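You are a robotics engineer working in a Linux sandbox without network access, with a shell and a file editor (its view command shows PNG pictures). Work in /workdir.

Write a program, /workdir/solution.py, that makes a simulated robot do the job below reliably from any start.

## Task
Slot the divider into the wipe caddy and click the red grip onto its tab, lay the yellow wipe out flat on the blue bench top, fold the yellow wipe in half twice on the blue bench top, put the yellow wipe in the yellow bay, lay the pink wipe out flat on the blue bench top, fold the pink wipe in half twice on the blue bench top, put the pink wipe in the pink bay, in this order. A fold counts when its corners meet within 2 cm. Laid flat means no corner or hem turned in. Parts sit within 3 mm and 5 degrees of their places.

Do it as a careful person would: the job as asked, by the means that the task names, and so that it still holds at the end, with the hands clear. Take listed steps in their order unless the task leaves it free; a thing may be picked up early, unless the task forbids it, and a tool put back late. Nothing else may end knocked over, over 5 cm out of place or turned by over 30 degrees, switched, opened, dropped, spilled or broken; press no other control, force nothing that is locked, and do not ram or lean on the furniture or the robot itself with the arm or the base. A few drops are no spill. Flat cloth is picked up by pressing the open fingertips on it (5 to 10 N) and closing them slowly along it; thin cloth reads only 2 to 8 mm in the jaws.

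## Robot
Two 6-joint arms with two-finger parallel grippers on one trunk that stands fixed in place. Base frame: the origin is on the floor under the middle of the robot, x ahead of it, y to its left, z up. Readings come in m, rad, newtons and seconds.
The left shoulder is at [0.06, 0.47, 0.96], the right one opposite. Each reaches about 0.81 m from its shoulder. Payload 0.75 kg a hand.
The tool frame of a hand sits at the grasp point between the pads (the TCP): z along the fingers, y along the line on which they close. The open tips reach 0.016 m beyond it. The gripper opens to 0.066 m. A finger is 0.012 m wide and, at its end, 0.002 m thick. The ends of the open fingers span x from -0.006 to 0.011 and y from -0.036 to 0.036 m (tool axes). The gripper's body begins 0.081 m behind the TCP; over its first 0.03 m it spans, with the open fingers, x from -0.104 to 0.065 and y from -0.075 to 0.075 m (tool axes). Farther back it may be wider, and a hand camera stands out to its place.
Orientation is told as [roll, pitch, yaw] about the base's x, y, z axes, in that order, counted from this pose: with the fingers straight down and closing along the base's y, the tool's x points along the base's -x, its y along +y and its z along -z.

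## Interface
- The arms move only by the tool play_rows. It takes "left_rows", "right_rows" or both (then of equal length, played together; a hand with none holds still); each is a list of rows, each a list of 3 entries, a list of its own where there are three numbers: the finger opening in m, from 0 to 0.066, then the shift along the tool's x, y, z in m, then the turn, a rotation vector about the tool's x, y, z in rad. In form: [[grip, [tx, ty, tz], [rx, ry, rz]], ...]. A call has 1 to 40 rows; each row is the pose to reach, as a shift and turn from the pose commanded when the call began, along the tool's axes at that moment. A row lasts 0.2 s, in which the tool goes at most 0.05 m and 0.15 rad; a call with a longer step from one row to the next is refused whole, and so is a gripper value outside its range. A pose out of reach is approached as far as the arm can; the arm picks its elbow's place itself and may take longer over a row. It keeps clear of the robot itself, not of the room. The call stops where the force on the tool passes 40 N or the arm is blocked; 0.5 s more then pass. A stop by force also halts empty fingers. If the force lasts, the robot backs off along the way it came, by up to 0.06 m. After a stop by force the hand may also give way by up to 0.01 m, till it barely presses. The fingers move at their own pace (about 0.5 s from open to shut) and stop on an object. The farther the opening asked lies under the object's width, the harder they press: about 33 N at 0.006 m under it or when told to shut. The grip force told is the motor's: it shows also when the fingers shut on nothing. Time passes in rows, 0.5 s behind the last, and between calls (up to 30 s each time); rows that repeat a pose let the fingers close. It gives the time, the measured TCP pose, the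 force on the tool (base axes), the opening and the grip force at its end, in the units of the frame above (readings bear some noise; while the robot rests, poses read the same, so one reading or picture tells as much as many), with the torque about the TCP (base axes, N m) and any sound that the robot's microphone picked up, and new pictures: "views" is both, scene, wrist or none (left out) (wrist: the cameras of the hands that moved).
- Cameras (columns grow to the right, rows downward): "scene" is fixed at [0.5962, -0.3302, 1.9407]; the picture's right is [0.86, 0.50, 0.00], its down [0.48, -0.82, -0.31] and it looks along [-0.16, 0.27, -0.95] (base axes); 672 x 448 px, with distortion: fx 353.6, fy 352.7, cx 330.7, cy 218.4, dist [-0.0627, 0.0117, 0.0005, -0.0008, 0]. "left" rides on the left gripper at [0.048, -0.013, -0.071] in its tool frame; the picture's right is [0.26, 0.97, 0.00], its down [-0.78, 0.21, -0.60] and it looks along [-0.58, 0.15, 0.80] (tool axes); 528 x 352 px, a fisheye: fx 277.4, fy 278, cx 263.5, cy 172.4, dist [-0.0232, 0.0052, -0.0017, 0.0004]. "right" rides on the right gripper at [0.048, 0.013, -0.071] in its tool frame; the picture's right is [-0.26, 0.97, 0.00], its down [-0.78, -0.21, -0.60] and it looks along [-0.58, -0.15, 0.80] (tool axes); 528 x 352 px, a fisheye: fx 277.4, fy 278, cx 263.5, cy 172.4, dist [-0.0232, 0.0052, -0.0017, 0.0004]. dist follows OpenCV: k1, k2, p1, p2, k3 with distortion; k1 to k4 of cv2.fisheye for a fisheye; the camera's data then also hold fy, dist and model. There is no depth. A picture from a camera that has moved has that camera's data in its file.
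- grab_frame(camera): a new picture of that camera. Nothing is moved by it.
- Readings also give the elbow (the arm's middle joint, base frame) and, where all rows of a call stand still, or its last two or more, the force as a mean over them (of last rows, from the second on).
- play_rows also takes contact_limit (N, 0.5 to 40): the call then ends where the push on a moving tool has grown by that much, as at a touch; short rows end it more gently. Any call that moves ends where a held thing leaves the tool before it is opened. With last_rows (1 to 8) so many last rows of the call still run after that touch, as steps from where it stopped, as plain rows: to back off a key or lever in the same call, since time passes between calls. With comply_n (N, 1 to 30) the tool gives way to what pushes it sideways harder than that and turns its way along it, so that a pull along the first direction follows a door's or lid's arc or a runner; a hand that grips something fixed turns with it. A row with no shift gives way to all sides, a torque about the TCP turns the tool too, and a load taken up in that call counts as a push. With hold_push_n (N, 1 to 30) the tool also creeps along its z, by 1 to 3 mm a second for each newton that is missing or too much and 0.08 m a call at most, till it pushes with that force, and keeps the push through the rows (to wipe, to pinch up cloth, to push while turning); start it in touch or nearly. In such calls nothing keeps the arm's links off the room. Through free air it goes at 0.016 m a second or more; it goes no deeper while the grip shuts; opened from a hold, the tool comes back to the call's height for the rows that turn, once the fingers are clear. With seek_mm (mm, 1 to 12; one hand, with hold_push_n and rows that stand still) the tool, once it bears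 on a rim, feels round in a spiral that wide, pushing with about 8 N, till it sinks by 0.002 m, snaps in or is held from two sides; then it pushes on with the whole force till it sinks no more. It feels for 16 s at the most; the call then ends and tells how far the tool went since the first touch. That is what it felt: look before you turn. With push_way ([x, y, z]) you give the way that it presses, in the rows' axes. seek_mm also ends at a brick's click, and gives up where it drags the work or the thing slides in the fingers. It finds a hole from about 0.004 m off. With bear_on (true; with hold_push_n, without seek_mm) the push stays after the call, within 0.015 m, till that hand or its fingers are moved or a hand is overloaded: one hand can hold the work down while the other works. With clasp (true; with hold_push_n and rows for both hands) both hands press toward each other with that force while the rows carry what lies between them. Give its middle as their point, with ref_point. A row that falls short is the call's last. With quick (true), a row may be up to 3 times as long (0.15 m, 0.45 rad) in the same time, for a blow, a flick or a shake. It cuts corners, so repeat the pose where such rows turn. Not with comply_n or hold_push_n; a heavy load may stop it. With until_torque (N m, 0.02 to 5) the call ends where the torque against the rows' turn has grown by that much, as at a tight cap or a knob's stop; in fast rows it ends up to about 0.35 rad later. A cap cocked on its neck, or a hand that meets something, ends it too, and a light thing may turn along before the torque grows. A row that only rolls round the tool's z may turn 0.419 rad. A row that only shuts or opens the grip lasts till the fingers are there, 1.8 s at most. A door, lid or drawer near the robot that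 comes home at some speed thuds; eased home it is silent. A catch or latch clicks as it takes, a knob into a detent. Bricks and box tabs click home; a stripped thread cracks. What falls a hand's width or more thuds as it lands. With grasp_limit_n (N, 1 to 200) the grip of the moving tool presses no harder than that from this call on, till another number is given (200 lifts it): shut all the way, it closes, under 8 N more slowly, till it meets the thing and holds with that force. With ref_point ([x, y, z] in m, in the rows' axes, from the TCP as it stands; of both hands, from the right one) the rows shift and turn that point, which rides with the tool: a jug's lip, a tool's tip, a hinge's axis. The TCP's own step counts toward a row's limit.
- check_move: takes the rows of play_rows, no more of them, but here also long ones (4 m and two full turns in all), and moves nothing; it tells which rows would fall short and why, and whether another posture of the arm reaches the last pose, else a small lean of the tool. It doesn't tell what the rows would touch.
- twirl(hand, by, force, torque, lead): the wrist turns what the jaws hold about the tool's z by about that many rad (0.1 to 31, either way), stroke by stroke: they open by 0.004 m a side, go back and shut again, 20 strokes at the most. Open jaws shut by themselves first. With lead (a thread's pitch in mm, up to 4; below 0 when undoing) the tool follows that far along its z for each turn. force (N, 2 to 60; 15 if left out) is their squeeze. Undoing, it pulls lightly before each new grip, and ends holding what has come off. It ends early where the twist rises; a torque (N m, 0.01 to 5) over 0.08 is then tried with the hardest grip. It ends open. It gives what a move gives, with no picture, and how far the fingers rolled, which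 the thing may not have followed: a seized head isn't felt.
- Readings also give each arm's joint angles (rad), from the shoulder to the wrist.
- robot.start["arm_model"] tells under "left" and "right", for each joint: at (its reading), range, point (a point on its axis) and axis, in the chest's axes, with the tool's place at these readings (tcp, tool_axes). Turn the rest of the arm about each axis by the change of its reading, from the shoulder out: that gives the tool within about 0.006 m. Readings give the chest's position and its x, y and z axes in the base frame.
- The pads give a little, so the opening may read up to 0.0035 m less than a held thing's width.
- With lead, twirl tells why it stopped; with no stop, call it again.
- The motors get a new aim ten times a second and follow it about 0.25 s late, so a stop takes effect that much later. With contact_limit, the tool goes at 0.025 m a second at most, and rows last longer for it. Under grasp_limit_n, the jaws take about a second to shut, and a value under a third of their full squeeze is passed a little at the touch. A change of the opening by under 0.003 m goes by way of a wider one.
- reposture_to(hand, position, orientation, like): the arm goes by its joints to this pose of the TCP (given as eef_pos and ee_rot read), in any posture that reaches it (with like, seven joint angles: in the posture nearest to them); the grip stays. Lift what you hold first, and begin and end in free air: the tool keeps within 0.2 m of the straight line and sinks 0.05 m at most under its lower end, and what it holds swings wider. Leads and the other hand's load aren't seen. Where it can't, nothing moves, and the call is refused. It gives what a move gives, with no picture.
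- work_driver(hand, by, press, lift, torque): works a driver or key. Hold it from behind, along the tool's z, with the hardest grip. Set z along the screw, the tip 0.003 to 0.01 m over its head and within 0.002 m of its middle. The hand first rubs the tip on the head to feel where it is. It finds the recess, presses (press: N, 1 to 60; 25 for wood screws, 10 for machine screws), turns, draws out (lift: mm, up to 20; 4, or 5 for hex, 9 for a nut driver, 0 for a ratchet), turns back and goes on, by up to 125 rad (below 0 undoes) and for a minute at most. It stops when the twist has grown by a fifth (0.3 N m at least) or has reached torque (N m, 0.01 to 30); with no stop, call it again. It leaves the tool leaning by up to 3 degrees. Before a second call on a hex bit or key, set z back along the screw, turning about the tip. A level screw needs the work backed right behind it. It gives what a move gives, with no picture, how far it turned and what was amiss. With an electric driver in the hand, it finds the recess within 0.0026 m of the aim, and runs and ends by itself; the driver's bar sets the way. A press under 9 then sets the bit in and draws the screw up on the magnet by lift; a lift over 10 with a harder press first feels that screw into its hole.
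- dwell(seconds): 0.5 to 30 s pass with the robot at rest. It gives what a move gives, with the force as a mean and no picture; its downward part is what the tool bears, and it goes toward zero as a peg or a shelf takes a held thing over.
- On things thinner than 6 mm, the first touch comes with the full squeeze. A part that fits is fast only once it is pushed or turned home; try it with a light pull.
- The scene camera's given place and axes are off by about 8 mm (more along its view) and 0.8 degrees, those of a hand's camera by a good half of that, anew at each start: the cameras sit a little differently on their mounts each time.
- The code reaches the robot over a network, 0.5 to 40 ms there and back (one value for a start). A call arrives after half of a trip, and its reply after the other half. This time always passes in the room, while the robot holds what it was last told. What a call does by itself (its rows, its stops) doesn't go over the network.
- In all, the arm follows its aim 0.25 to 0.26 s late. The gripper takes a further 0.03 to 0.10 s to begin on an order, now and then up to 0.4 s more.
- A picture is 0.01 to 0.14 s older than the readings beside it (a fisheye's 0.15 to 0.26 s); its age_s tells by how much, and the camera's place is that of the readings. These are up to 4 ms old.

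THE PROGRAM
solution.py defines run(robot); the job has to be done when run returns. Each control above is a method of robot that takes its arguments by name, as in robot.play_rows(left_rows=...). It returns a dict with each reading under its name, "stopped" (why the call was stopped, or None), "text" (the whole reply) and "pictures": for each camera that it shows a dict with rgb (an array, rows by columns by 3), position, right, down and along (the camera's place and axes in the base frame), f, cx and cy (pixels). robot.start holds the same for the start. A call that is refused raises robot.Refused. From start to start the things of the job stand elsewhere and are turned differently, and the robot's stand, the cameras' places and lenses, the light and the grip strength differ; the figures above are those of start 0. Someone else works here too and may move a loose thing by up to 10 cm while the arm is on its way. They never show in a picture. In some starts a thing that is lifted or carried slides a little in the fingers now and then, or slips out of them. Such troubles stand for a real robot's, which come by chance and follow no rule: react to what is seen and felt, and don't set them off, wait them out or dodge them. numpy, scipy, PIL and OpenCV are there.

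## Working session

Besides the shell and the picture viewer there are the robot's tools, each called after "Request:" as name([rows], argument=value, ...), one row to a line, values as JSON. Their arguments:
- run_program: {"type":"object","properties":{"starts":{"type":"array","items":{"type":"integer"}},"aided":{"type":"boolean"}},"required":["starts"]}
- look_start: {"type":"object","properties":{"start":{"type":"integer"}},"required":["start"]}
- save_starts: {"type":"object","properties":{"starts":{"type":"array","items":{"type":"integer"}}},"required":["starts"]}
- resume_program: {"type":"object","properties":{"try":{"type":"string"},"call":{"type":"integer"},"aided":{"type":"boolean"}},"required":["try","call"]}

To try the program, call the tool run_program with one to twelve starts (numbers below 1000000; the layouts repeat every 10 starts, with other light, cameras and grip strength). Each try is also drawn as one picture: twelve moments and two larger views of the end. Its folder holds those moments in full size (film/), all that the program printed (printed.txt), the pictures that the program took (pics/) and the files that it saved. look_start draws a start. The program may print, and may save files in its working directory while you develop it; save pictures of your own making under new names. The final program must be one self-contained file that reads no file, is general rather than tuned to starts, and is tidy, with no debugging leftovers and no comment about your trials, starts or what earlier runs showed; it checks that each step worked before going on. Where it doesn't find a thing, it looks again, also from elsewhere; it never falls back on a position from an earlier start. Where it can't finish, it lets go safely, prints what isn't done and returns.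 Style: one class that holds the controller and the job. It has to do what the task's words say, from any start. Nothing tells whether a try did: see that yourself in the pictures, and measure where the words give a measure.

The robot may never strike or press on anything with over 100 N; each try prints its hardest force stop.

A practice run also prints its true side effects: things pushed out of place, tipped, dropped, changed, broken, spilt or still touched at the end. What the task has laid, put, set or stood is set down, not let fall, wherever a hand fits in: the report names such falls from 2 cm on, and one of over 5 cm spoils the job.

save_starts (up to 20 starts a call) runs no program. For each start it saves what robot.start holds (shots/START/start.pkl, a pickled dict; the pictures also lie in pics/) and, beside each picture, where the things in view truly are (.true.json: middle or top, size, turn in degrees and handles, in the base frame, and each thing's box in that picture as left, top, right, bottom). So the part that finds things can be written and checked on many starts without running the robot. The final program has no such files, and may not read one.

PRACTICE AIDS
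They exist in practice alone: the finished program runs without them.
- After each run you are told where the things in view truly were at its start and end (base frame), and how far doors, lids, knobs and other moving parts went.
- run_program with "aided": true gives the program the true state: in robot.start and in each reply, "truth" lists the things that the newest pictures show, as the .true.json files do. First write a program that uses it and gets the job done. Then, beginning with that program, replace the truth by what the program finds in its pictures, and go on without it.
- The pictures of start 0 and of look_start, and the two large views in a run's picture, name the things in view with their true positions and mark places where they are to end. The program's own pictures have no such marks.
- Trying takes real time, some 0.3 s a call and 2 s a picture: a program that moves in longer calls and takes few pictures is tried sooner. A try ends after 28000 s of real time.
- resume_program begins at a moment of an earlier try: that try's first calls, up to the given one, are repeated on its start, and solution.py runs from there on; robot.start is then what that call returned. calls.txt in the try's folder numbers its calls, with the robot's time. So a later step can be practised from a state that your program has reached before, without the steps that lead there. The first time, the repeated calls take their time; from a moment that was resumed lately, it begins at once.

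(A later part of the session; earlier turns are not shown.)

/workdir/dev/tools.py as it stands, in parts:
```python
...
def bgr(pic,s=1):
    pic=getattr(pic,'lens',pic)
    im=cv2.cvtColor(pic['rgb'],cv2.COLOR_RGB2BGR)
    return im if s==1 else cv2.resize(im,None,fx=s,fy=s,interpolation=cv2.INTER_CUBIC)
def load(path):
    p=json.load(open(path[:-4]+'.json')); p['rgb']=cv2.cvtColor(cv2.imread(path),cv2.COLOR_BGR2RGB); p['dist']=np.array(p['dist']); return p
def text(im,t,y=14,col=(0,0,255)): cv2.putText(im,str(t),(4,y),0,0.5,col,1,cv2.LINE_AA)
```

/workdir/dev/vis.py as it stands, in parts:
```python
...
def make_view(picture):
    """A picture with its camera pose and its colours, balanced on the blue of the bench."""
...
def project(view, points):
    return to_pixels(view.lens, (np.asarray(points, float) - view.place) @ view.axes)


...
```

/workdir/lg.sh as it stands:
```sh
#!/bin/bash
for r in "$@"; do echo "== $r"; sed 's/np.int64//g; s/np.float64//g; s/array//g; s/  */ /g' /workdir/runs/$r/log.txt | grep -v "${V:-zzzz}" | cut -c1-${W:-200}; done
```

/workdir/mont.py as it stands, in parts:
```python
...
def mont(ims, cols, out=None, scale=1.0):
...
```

```bash
cd /workdir; for r in 084_start1 084_start2 084_start5 084_start8; do V='CHECK\|trays\|fit_caddy\|rim \|QUAD\|File\|exec\|~~~\|raise\|Trace\|steady' W=175 ./lg.sh $r | head -n 42; done
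```

```text
== 084_start1
[27 57s 81r] tray black [0.4995 0.0572 0.6632] [0.7145 0.0572 1.5683] left 0.5
[39 76s 111r] SCRATCH
[43 84s 126r] down {'left': ([0.4, -0.9, 2.2], (0.0))}
[46 89s 154r] pinched [0.0024]
[50 106s 222r] length 0.20949360709193798 [[49, 36, -172], [-19, -31, -221], [38, -62, -135], [-12, 15, -74]]
[56 120s 285r] catch right scene->wrist [-4. -1.] out -2.09 truth (1, [-1, 0, 1])
[57 122s 293r] down {'right': ([-0.5, -1.0, 0.8], (0.06))}
[60 126s 311r] pinched [0.0017]
[69 135s 363r] span 0.260 reached 0.2522 [0.0019, 0.0017] [[0.454, 0.091, 0.896], [0.406, -0.089, 1.055], [0.395, 0.105, 0.931], [0.402, 0.158, 0.981]]
[78 158s 466r] catch left scene->wrist [4. 0.] out 0.22 truth (0, [-34, -9, 1])
[79 160s 472r] down {'left': ([-1.4, 0.6, -1.5], (0.06))}
[82 164s 486r] pinched [0.0028]
[90 173s 518r] span 0.255 reached 0.2466 [0.0028, 0.0017] [[0.4, 0.158, 1.045], [0.406, -0.087, 1.054], [0.374, -0.07, 0.789], [0.426, 0.186, 0.852]]
[96 191s 574r] STATE yellow [[301, 164, 3], [292, -90, 24], [543, -91, 4], [486, 199, 4]] open 0.77 top 36 sides [188, 255, 252, 296] xy 352 3d 352
[96 191s 574r] SCRATCH
[100 200s 588r] down {'left': ([-3.9, -1.0, -3.3], (0.0))}
[103 210s 625r] pinched [0.0019]
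[107 228s 696r] length 0.18121599439298874 [[-41, -6, -183], [-3, -52, -154], [42, -61, -126], [5, 31, -182]]
[113 242s 763r] catch right scene->wrist [-2. 1.] out -2.64 truth (2, [11, 8, 12])
[114 244s 770r] down {'right': ([-0.3, 1.1, 1.3], (0.06))}
[117 248s 790r] pinched [0.0018]
[121 254s 826r] span 0.210 reached 0.2017 [0.0019, 0.0017] [[0.419, -0.076, 1.068], [0.422, 0.125, 0.883], [0.465, 0.128, 0.913], [0.373, 0.101, 0.881]]
[130 276s 922r] catch left scene->wrist [3. 7.] out 0.17 truth (2, [1, 0, 1])
[131 278s 928r] down {'left': ([-1.9, 0.2, -1.5], (0.06))}
[134 282s 949r] pinched [0.002]
[154 300s 1020r] span 0.398 reached 0.3895 [0.002, 0.0017] [[0.419, -0.17, 1.07], [0.427, 0.052, 0.892], [0.396, 0.222, 1.074], [0.383, 0.028, 0.891]]
[163 322s 1095r] catch left scene->wrist [1. 1.] out 0.00 truth (1, [-4, 3, 9])
[164 324s 1100r] down {'left': ([-1.9, 0.9, -1.2], (0.07))}
[167 328s 1115r] pinched [0.0028]
[174 337s 1149r] span 0.260 reached 0.2489 [0.0029, 0.0014] [[0.416, -0.105, 1.069], [0.397, 0.153, 1.069], [0.339, 0.175, 0.812], [0.353, -0.087, 0.818]]
[180 356s 1201r] STATE yellow [[325, -92, 18], [288, 171, 7], [507, 181, 1], [475, -61, 1]] open 0.68 top 36 sides [154, 266, 219, 244] xy 328 3d 329
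[180 356s 1201r] SCRATCH
[184 365s 1214r] down {'left': ([-4.3, -0.3, -3.1], (0.0))}
[187 370s 1236r] pinched [0.002]
[191 388s 1302r] length 0.2065523181427673 [[-55, -17, -175], [-48, 67, -214], [23, -28, -186], [2, -62, -104]]
[197 401s 1355r] catch right scene->wrist [10. -2.] out -1.51 truth (2, [-4, 0, 10])
[198 403s 1361r] down {'right': ([-3.1, -2.3, 0.8], (0.06))}
[201 407s 1379r] pinched [0.0018]
[204 412s 1404r] span 0.200 reached 0.1908 [0.0019, 0.0019] [[0.363, 0.111, 0.898], [0.435, 0.103, 0.847], [0.409, -0.066, 1.062], [0.358, 0.101, 0.977]]
[213 434s 1485r] catch left scene->wrist [ 0. -0.] out -0.24 truth (1, [-5, 22, 19])
[214 436s 1490r] down {'left': ([-3.0, -1.6, -1.8], (0.06))}
== 084_start2
[27 57s 80r] tray black [ 0.4709 0.0998 -0.1745] [ 0.7309 0.1198 -1.5719] left 0.5
[39 83s 120r] SCRATCH
[43 90s 134r] down {'left': ([3.2, 0.7, 6.2], (0.0))}
[46 106s 228r] pinched [0.0048]
[50 124s 316r] length 0.17345080853370076 [[41, 37, -133], [0, -2, -174], [32, -7, -36], [-9, 44, -30]]
[56 137s 383r] catch right scene->wrist [9. 4.] out -0.65 truth (0, [-11, 41, 1])
[57 139s 391r] down {'right': ([0.8, 2.1, 4.7], (0.38))}
[60 143s 408r] pinched [0.0021]
[63 148s 437r] span 0.200 reached 0.1708 [0.0042, 0.0021] [[0.418, 0.096, 0.942], [0.363, 0.02, 1.01], [0.432, 0.08, 0.954], [0.377, 0.209, 1.035]]
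[69 165s 505r] TROUBLE the wipe's corner is out of reach
[77 183s 559r] STATE yellow [[422, 7, 1], [412, -12, 21], [426, 69, 1], [397, 85, 1]] open 0.22 top 50 sides [82, 29, 85, 33] xy 98 3d 100
[77 183s 559r] SCRATCH
[81 192s 576r] down {'left': ([1.2, 0.1, 0.4], (0.0))}
[84 198s 611r] pinched [0.0032]
[88 216s 684r] length 0.15 [[63, -15, -94], [31, -65, 3], [14, 14, -40], [-31, 78, -107]]
[91 222s 718r] TROUBLE no corner of the wipe shows
[99 238s 775r] STATE yellow [[436, 97, 1], [422, 46, 1], [416, 146, 15], [294, 177, 1]] open 0.2 top 71 sides [163, 53, 101, 127] xy 183 3d 183
[99 238s 775r] SCRATCH
[103 247s 792r] down {'left': ([-1.9, -0.6, -0.0], (0.0))}
[106 258s 844r] pinched [0.0044]
[110 275s 922r] length 0.15 [[19, -27, -87], [32, -45, -60], [-5, 19, -24], [-44, 80, -115]]
[113 282s 967r] TROUBLE no corner of the wipe shows
[121 298s 1041r] STATE yellow [[391, 87, 1], [395, 94, 4], [390, 144, 14], [352, 194, 1]] open 0.19 top 62 sides [114, 9, 51, 64] xy 114 3d 114
RuntimeError: the yellow wipe does not lie flat

== 084_start5
[26 56s 87r] SCRATCH
[30 64s 102r] down {'left': ([1.6, 0.1, 5.3], (0.0))}
[33 70s 137r] pinched [0.004]
[37 87s 223r] length 0.19877944002654258 [[46, 53, -143], [5, -48, -196], [12, -56, -110], [-40, 68, -47]]
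[43 100s 306r] catch right scene->wrist [2. 1.] out -1.55 truth (1, [-1, 0, 1])
[44 102s 317r] down {'right': ([-2.0, -1.4, 1.3], (0.06))}
[47 106s 347r] pinched [0.0024]
[52 113s 388r] span 0.220 reached 0.2100 [0.0035, 0.0024] [[0.422, 0.127, 0.897], [0.412, -0.069, 1.054], [0.386, 0.048, 0.987], [0.349, 0.167, 1.01]]
[58 130s 461r] TROUBLE no corner of the wipe shows
[66 157s 542r] STATE yellow [[459, -20, 3], [392, -15, 48], [323, -12, 5], [319, -21, 1]] open 0.2 top 63 sides [140, 81, 81, 11] xy 140 3d 140
[66 157s 542r] SCRATCH
[70 166s 560r] down {'left': ([-1.5, -1.2, 2.9], (0.0))}
[73 172s 603r] pinched [0.0088]
[77 190s 692r] length 0.15 [[69, -27, 4], [-15, 15, 40], [-14, -43, -131], [26, -8, -123]]
[83 203s 753r] catch right scene->wrist [6. 1.] out -1.49 truth (2, [9, 0, 1])
[84 205s 761r] down {'right': ([-1.2, -1.5, 1.2], (0.06))}
[87 209s 784r] pinched [0.0015]
[90 214s 819r] span 0.200 reached 0.1663 [0.0055, 0.0018] [[0.473, 0.107, 1.035], [0.387, 0.119, 1.097], [0.418, -0.049, 1.053], [0.443, 0.088, 0.913]]
[92 224s 907r] TROUBLE the wipe is not in the fingers
[100 255s 1082r] STATE yellow [[458, 53, 1], [383, 74, 73], [397, 32, 1], [402, 116, 1]] open 0.16 top 73 sides [84, 106, 85, 84] xy 84 3d 106
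[100 255s 1082r] SCRATCH
[104 264s 1098r] down {'left': ([-1.3, 0.9, 0.8], (0.0))}
[107 274s 1151r] pinched [0.0077]
[111 291s 1244r] length 0.15 [[57, -25, -1], [-20, 21, 17], [35, -37, -101], [8, 38, -119]]
[117 304s 1319r] TROUBLE the wipe's corner is not where it was
[125 325s 1400r] STATE yellow [[449, 53, 3], [364, 83, 32], [394, 36, 9], [394, 115, 1]] open 0.17 top 66 sides [83, 95, 60, 79] xy 90 3d 95
RuntimeError: the yellow wipe does not lie flat

== 084_start8
[26 56s 80r] SCRATCH
[30 62s 93r] down {'left': ([2.1, -0.6, 2.9], (0.0))}
[33 74s 158r] pinched [0.0044]
[37 92s 239r] length 0.19651274496459537 [[71, -40, -148], [7, -24, -215], [5, -11, -153], [-18, 43, -45]]
[43 105s 315r] catch right scene->wrist [-2. -3.] out -1.88 truth (1, [8, 1, 1])
[44 107s 323r] down {'right': ([-1.6, -1.6, 0.7], (0.06))}
[46 110s 337r] TEXT ['right hand out of reach, approached as far as the arm can: row 6 (row 6: joint 2 at its end (1 is at the shoulder); short by 0.003 m and 0.0 rad)']
[47 111s 345r] pinched [0.0018]
[56 121s 403r] span 0.260 reached 0.2521 [0.0032, 0.0016] [[0.479, 0.206, 0.919], [0.41, 0.005, 1.054], [0.434, 0.161, 0.951], [0.365, 0.285, 1.002]]
[65 143s 486r] catch left scene->wrist [2. 1.] out 0.08 truth (0, [8, 0, 3])
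[66 145s 490r] down {'left': ([-1.9, 0.8, -1.5], (0.06))}
[69 149s 504r] pinched [0.0016]
[75 157s 536r] span 0.252 reached 0.2433 [0.0016, 0.0018] [[0.404, 0.25, 1.073], [0.41, 0.009, 1.051], [0.389, 0.004, 0.792], [0.393, 0.285, 0.782]]
[81 177s 593r] STATE yellow [[290, 257, 1], [260, 8, 8], [540, -37, 4], [569, 255, 3]] open 0.9 top 23 sides [279, 251, 284, 293] xy 396 3d 396
[81 177s 593r] SCRATCH
[85 185s 604r] down {'left': ([-1.6, 1.8, -3.3], (0.0))}
[88 195s 640r] pinched [0.0022]
[92 213s 704r] length 0.17316692681172485 [[-81, 35, -168], [-17, -44, -170], [27, -50, -153], [12, 10, -178]]
[98 227s 759r] catch right scene->wrist [ 0. -0.] out -2.60 truth (1, [5, 1, 8])
[99 229s 766r] down {'right': ([-1.6, -0.9, 1.1], (0.35))}
[101 232s 776r] TEXT ['right hand out of reach, approached as far as the arm can: row 6 (row 6: joint 2 at its end (1 is at the shoulder); short by 0.003 m and 0.0 rad)']
[102 233s 782r] pinched [0.002]
[105 239s 806r] span 0.200 reached 0.1925 [0.0022, 0.0018] [[0.354, 0.202, 0.883], [0.404, 0.034, 1.062], [0.448, 0.199, 0.899], [0.408, 0.235, 0.879]]
[114 260s 888r] catch left scene->wrist [3. 6.] out 0.17 truth (2, [7, -3, 2])
[115 262s 896r] down {'left': ([-1.0, -0.3, 0.8], (0.06))}
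[118 266s 915r] STOP stopped in row 3 (left hand): the held thing left the tool; the commanded pose is now the measured one
[118 266s 915r] pinched [0.001]
[118 266s 915r] TROUBLE the wipe is not in the fingers
[126 293s 997r] STATE yellow [[406, 77, 1], [376, 75, 37], [425, 50, 16], [392, 77, 1]] open 0.19 top 74 sides [14, 47, 59, 45] xy 55 3d 59
[126 293s 997r] SCRATCH
[130 302s 1015r] down {'left': ([-0.7, -2.3, 3.4], (0.0))}
[133 312s 1073r] pinched [0.0044]
[137 330s 1140r] length 0.2108757277258615 [[17, 5, -146], [50, -33, -42], [14, -67, -69], [-46, 49, -219]]
[143 344s 1198r] catch right scene->wrist [6. 2.] out -1.56 truth (3, [1, -3, 7])
[144 346s 1204r] down {'right': ([-3.4, 3.0, 6.4], (0.72))}
[147 350s 1221r] pinched [0.0]
[147 350s 1221r] TROUBLE the wipe is not in the fingers
[155 382s 1334r] STATE yellow [[382, 184, 1], [415, 137, 1], [381, 138, 1], [339, 209, 8]] open 0.19 top 74 sides [50, 57, 34, 83] xy 105 3d 105
RuntimeError: the yellow wipe does not lie flat
```

```bash
cd /workdir; cat dev/show.py; cat > /tmp/a.py <<'EOF'
import sys; sys.path.insert(0,'/workdir/dev')
from show import *
import json
ims=[]
for s in range(10):
    st=pickle.load(open('/workdir/shots/%d/start.pkl'%s,'rb')); v=make_view(st['pictures']['scene'])
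    T={t['name']:t for t in (lambda j: j if isinstance(j,list) else j['things'])(json.load(open(glob.glob('/workdir/shots/%d/pics/*scene*.true.json'%s)[0])))}
    c=np.array(T['blue bench top']['centre'] if 'centre' in T['blue bench top'] else T['blue bench top']['top'])
    xs,ys=np.meshgrid(np.arange(0.3,-0.33,-0.0015),np.arange(0.58,0.14,-0.0015),indexing='ij')
    px=project(v,np.stack([xs+c[0],ys+c[1],0*xs+0.75],-1)).astype(np.float32)
    im=cv2.remap(bgr(v),px[...,0],px[...,1],cv2.INTER_CUBIC)
    for col in ('yellow','pink'):
        if col+' wipe' in T:
            for k,p in enumerate(T[col+' wipe']['own_corners']):
                q=(int((0.58-(p[1]-c[1]))/0.0015),int((0.3-(p[0]-c[0]))/0.0015)); cv2.circle(im,q,5,[(0,0,255),(0,255,0),(255,0,0),(255,255,255)][k],1)
    text(im,str(s)); ims.append(im)
mont(ims,5,'/workdir/v/m.png',1.15)
EOF
python3 /tmp/a.py
```

```text
import sys,os; sys.path.insert(0,'/workdir/dev')
from tools import *
def D(f):
    d=pickle.load(open(f,'rb')); v=make_view(d['lens']); v.place,v.axes=d['place'],d['axes']; v.d=d; return v
def crop_scene(v,im,s=1):
    b=v.d['bench']; P=placed(b,[[-0.33,-0.35,0.74],[0.3,-0.35,0.74],[0.3,0.62,0.74],[-0.33,0.62,0.74]])
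    return im
def top(v,z=BENCH_Z,x=(0.15,0.85),y=(-0.35,0.7),px=0.002):
    xs=np.arange(x[1],x[0],-px); ys=np.arange(y[1],y[0],-px)
    P=np.stack(list(np.meshgrid(xs,ys,indexing='ij'))+[np.full((len(xs),len(ys)),z)],-1)
    q=project(v,P).astype(np.float32)
    return cv2.remap(bgr(v),q,None,cv2.INTER_CUBIC)
if __name__=='__main__':
    # show.py run cols scale sel...
    run,cols,scale=sys.argv[1],int(sys.argv[2]),float(sys.argv[3])
    fs=sorted(glob.glob('/workdir/runs/%s/dbg/*.pkl'%run))
    fs=[f for f in fs if f.split('_')[-1][:-4] in('scene','left','right')]
    sel=sys.argv[4:]
    def ok(n):
        for s in sel:
            if '-' in s:
                a,b=s.split('-')
                if int(a)<=n<=int(b or 99999): return True
            elif int(s)==n: return True
    ims=[]
    for f in fs:
        n=int(f.split('/')[-1].split('_')[0])
        if not ok(n) or ('scene' in f and 'w' in os.environ.get('ONLY','')): continue
        v=D(f)
        im=top(v) if 'scene' in f else bgr(v)
        im=cv2.resize(im,(528,352)); text(im,f.split('/')[-1][:-4]); ims.append(im)
    mont(ims,cols,'/workdir/v/m.png',scale)
```

View /workdir/v/m.png

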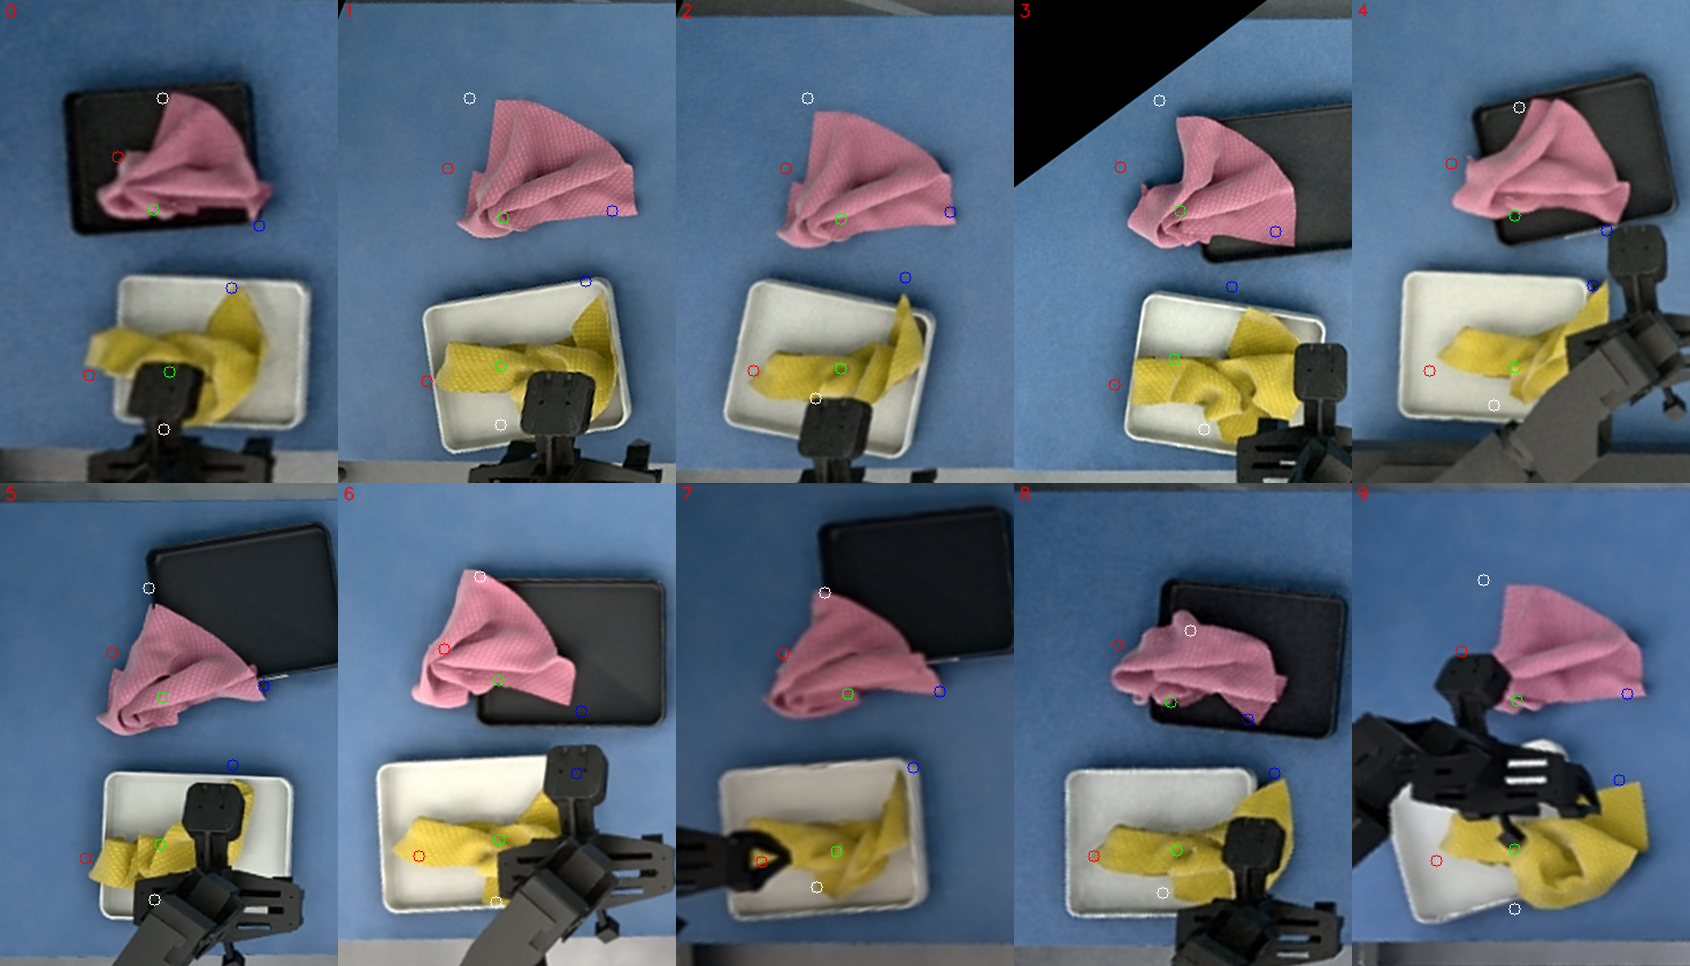

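```bash
cd /workdir && wc -l dev/*.py && cat dev/const.py dev/geo.py
```

```text
    31 dev/base.py
   130 dev/cloth.py
    73 dev/cloth_old.py
    85 dev/const.py
   402 dev/core.py
    60 dev/dbg.py
    56 dev/exp1.py
   123 dev/exp10.py
    82 dev/exp11.py
    50 dev/exp2.py
    25 dev/exp3.py
    34 dev/exp4.py
    25 dev/exp5.py
     9 dev/exp6.py
     8 dev/exp7.py
    38 dev/exp8.py
    31 dev/exp9.py
   118 dev/expb.py
    62 dev/expf.py
    21 dev/expp.py
   479 dev/expt.py
   138 dev/fold.py
   109 dev/geo.py
    93 dev/harness.py
    20 dev/multi.py
     6 dev/off.py
   135 dev/parts.py
     7 dev/pl.py
    73 dev/pvis.py
    49 dev/shape.py
    23 dev/sheet.py
    32 dev/show.py
   198 dev/spread.py
   156 dev/spread_old.py
    38 dev/t_cam.py
    12 dev/t_err.py
    28 dev/t_err2.py
    20 dev/t_err3.py
    27 dev/t_err4.py
    15 dev/t_far.py
    39 dev/t_finger.py
    17 dev/t_k.py
    20 dev/t_lag.py
    14 dev/t_span.py
    21 dev/t_tray.py
    18 dev/tools.py
   109 dev/trays.py
    10 dev/trk.py
   310 dev/vis.py
  3679 total
"""Fits a divider and its grip into a wipe caddy, then spreads, folds and stows two wipes.

The arms first calibrate themselves on the bench and the caddy. From then on all poses are
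true poses in the base frame, in metres and radians.
"""
from contextlib import suppress
from itertools import product
from types import SimpleNamespace

import cv2
import numpy as np
from scipy import ndimage
from scipy.optimize import least_squares
from scipy.spatial import KDTree
from scipy.spatial.transform import Rotation

HANDS = ("left", "right")
SIDE = {"left": 1, "right": -1}
OTHER = {"left": "right", "right": "left"}
TRIES = 4
UP = np.array([0.0, 0.0, 1.0])
DOWN = np.diag([-1.0, 1.0, -1.0])

# The arms. Joints: base, shoulder, elbow, forearm roll, wrist, tool roll.
REACH_MARGIN = 0.02
SAG = np.array([0.0, 0.015, 0.010, 0.0, 0.001, 0.0])
STICTION = np.array([0.003, 0.009, 0.008, 0.0015, 0.002, 0.004])
STIFFNESS = np.array([250.0, 250.0, 250.0, 80.0, 80.0, 50.0])
OPEN = 0.066
TIP = 0.016
FINGER_MIDDLE = 0.0027
PAD_MIDDLE = np.array([0.0015, 0.0, -0.007])
# Straight edges of a finger (tool axes, y from its pad): one end, the other end, the way out.
FINGER_EDGES = np.array([[[-0.0021, 0.0, TIP], [-0.0146, 0.0034, -0.019], [-1, -1, 0]],
                         [[0.0075, 0.0, TIP], [-0.0021, 0.0, TIP], [0, -1, 1]],
                         [[0.0075, 0.0022, TIP], [0.0116, 0.0108, -0.004], [1, 1, 0]]])
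# Balls that cover a gripper (tool axes): x, y, z and radius.
HAND_BALLS = np.array([[0.002, -0.01, 0.0, 0.011], [0.002, 0.01, 0.0, 0.011], [0, -0.015, -0.024, 0.018],
                       [0, 0.015, -0.024, 0.018], [0, -0.03, -0.055, 0.025], [0, 0.03, -0.055, 0.025],
                       [0, -0.05, -0.09, 0.032], [0, 0.05, -0.09, 0.032], [-0.08, 0, -0.105, 0.034],
                       [0.042, 0, -0.085, 0.034], [0, 0, -0.145, 0.045], [0, 0, -0.2, 0.045]])
PLATFORM_X, PLATFORM_Z = 0.16, 0.83
NEAREST = 0.28

# The things. The caddy's own x runs from the yellow bay to the pink one.
BENCH_Z = 0.74
BENCH_SIZE = (0.59, 1.29)
CADDY_SIZE = (0.40, 0.20)
CADDY_FLOOR = BENCH_Z + 0.004
CADDY_RIM = BENCH_Z + 0.04
LABEL_SIZE = (0.05, 0.13)
LABEL_X = {"yellow": -0.07, "pink": 0.13}
BAY_X = {"yellow": -0.10, "pink": 0.10}
REST_SIZE = (0.12, 0.044)
REST_SEAT = BENCH_Z + 0.006
GRIP_SIZE = (0.05, 0.018, 0.022)
DIVIDER_HEIGHT, TAB_HEIGHT = 0.048, 0.018
# The boxes of the two parts: middle and size, from the middle of the part's lower side.
DIVIDER = np.array([[[0, 0, DIVIDER_HEIGHT / 2], [0.192, 0.004, DIVIDER_HEIGHT]],
                    [[0, 0, DIVIDER_HEIGHT + TAB_HEIGHT / 2], [0.036, 0.004, TAB_HEIGHT]]])
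GRIP = np.array([[[0, 0, GRIP_SIZE[2] / 2], GRIP_SIZE]])
GRIP_SEAT = CADDY_FLOOR + 0.052
GRIP_TOP = GRIP_SEAT + GRIP_SIZE[2]
TRAY_SIZE = (0.24, 0.19)
TRAY_RIM = BENCH_Z + 0.025
OVERHANG = 0.008
WIPE = 0.29
WIPE_THICKNESS = 0.0022
PINCH_PUSH = 7.0
# Pinches across a border: how far the fingertips stand inside and outside it, and the step between them.
HEM = (0.025, 0.008, 0.002)
SPINE = (0.025, 0.012, 0.0045)
SQUEEZE_DEPTH, SQUEEZE_WIDTH, SQUEEZE_PUSH = 0.014, 0.046, 5.0
SLIDE_PUSH = 4.0
# The fingertips' way in the first fold, in two legs: how far short of the far edge, and how high.
FIRST_FOLD = (((0.135, 0.10), (0.085, 0.068)), ((0.044, 0.04), (0.012, 0.02)))
# In the second: how far the right hand is short, how far the left leads, how high, and the share of the right's turn.
SECOND_FOLD = ((0.215, 0.0, 0.125, 0.4), (0.145, 0.013, 0.10, 0.7), (0.098, 0.026, 0.06, 0.9), (0.07, 0.038, 0.025, 1.0))
# Into a bay: the caddy's own y, and how high.
OVER_RIM = ((0.115, 0.07), (0.05, 0.07), (0.0, 0.06), (-0.04, 0.04), (-0.06, 0.015))

# The level map onto which pictures are drawn: its corner, its cells and their size.
MAP_CORNER = np.array([0.05, -0.80])
MAP_SHAPE = (450, 850)
CELL = 0.002


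# ---------------------------------------------------------------- geometry

def unit(v):
    v = np.asarray(v, float)
    return v / max(np.linalg.norm(v), 1e-12)


def wrap(angle, period=2 * np.pi):
    return (angle + period / 2) % period - period / 2


def heading(v):
    return float(np.arctan2(v[1], v[0]))


def way(angle):
    return np.array([np.cos(angle), np.sin(angle), 0.0])


def at(xy, z):
    return np.array([xy[0], xy[1], z], float)


def between(rows, steps):
    """Rows of a table at fractional indices."""
    return np.stack([np.interp(steps, np.arange(len(rows)), column) for column in np.transpose(rows)], -1)


def turn(vector):
    return cv2.Rodrigues(np.asarray(vector, float))[0]


def turn_of(matrix):
    return Rotation.from_matrix(matrix).as_rotvec()


def rot_z(a):
    c, s = np.cos(a), np.sin(a)
    return np.array([[c, -s, 0], [s, c, 0], [0, 0, 1.0]])


def rot_y(a):
    c, s = np.cos(a), np.sin(a)
    return np.array([[c, 0, s], [0, 1.0, 0], [-s, 0, c]])


def attitude(yaw, lean=0.0, toward=None):
    """Tool axes: turned by yaw, the fingertips leaning from straight down toward a heading."""
    toward = yaw if toward is None else toward
    return turn(lean * way(toward - np.pi / 2)) @ rot_z(yaw) @ DOWN


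def from_rpy(angles):
    return Rotation.from_euler("xyz", angles).as_matrix() @ DOWN


def to_rpy(axes):
    return Rotation.from_matrix(axes @ DOWN).as_euler("xyz")


def camera_of(picture):
    """A picture's place and axes (columns: right, down, along)."""
    axes = np.column_stack([picture["right"], picture["down"], picture["along"]])
    u, _, vt = np.linalg.svd(axes)
    return np.array(picture["position"], float), u @ vt


def to_pixels(lens, local):
    """Pixels of points that are given in the camera's own axes."""
    local = np.asarray(local, float)
    x, y, z = local[..., 0], local[..., 1], local[..., 2]
    k = lens["dist"]
    if lens["model"] == "fisheye":
        r = np.hypot(x, y) + 1e-12
        t = np.arctan2(r, z)
        t2 = np.minimum(t * t, 2.5)
        scale = t * (1 + t2 * (k[0] + t2 * (k[1] + t2 * (k[2] + t2 * k[3])))) / r
        u, v = x * scale, y * scale
    else:
        z = np.maximum(z, 1e-6)
        x, y = x / z, y / z
        r2 = np.minimum(x * x + y * y, 2.5)
        scale = 1 + r2 * (k[0] + r2 * (k[1] + r2 * k[4]))
        u = x * scale + 2 * k[2] * x * y + k[3] * (r2 + 2 * x * x)
        v = y * scale + k[2] * (r2 + 2 * y * y) + 2 * k[3] * x * y
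    return np.stack([lens["f"] * u + lens["cx"], lens["fy"] * v + lens["cy"]], -1)


def to_rays(lens, pixels):
    """Unit rays of pixels, in the camera's own axes."""
    pixels = np.asarray(pixels, float)
    flat = pixels.reshape(-1, 2)
    k = np.asarray(lens["dist"], float)
    if lens["model"] == "fisheye":
        xy = (flat - [lens["cx"], lens["cy"]]) / [lens["f"], lens["fy"]]
        r = np.linalg.norm(xy, axis=1) + 1e-12
        t = r.copy()
        for _ in range(6):
            t2 = t * t
            t = r / (1 + t2 * (k[0] + t2 * (k[1] + t2 * (k[2] + t2 * k[3]))))
        rays = np.column_stack([xy * (np.sin(t) / r)[:, None], np.cos(t)])
    else:
        matrix = np.array([[lens["f"], 0, lens["cx"]], [0, lens["fy"], lens["cy"]], [0, 0, 1.0]])
        xy = cv2.undistortPoints(flat[:, None], matrix, k)[:, 0] if len(flat) else flat
        rays = np.column_stack([xy, np.ones(len(xy))])
        rays /= np.linalg.norm(rays, axis=1, keepdims=True)
    return rays.reshape(pixels.shape[:-1] + (3,))
```

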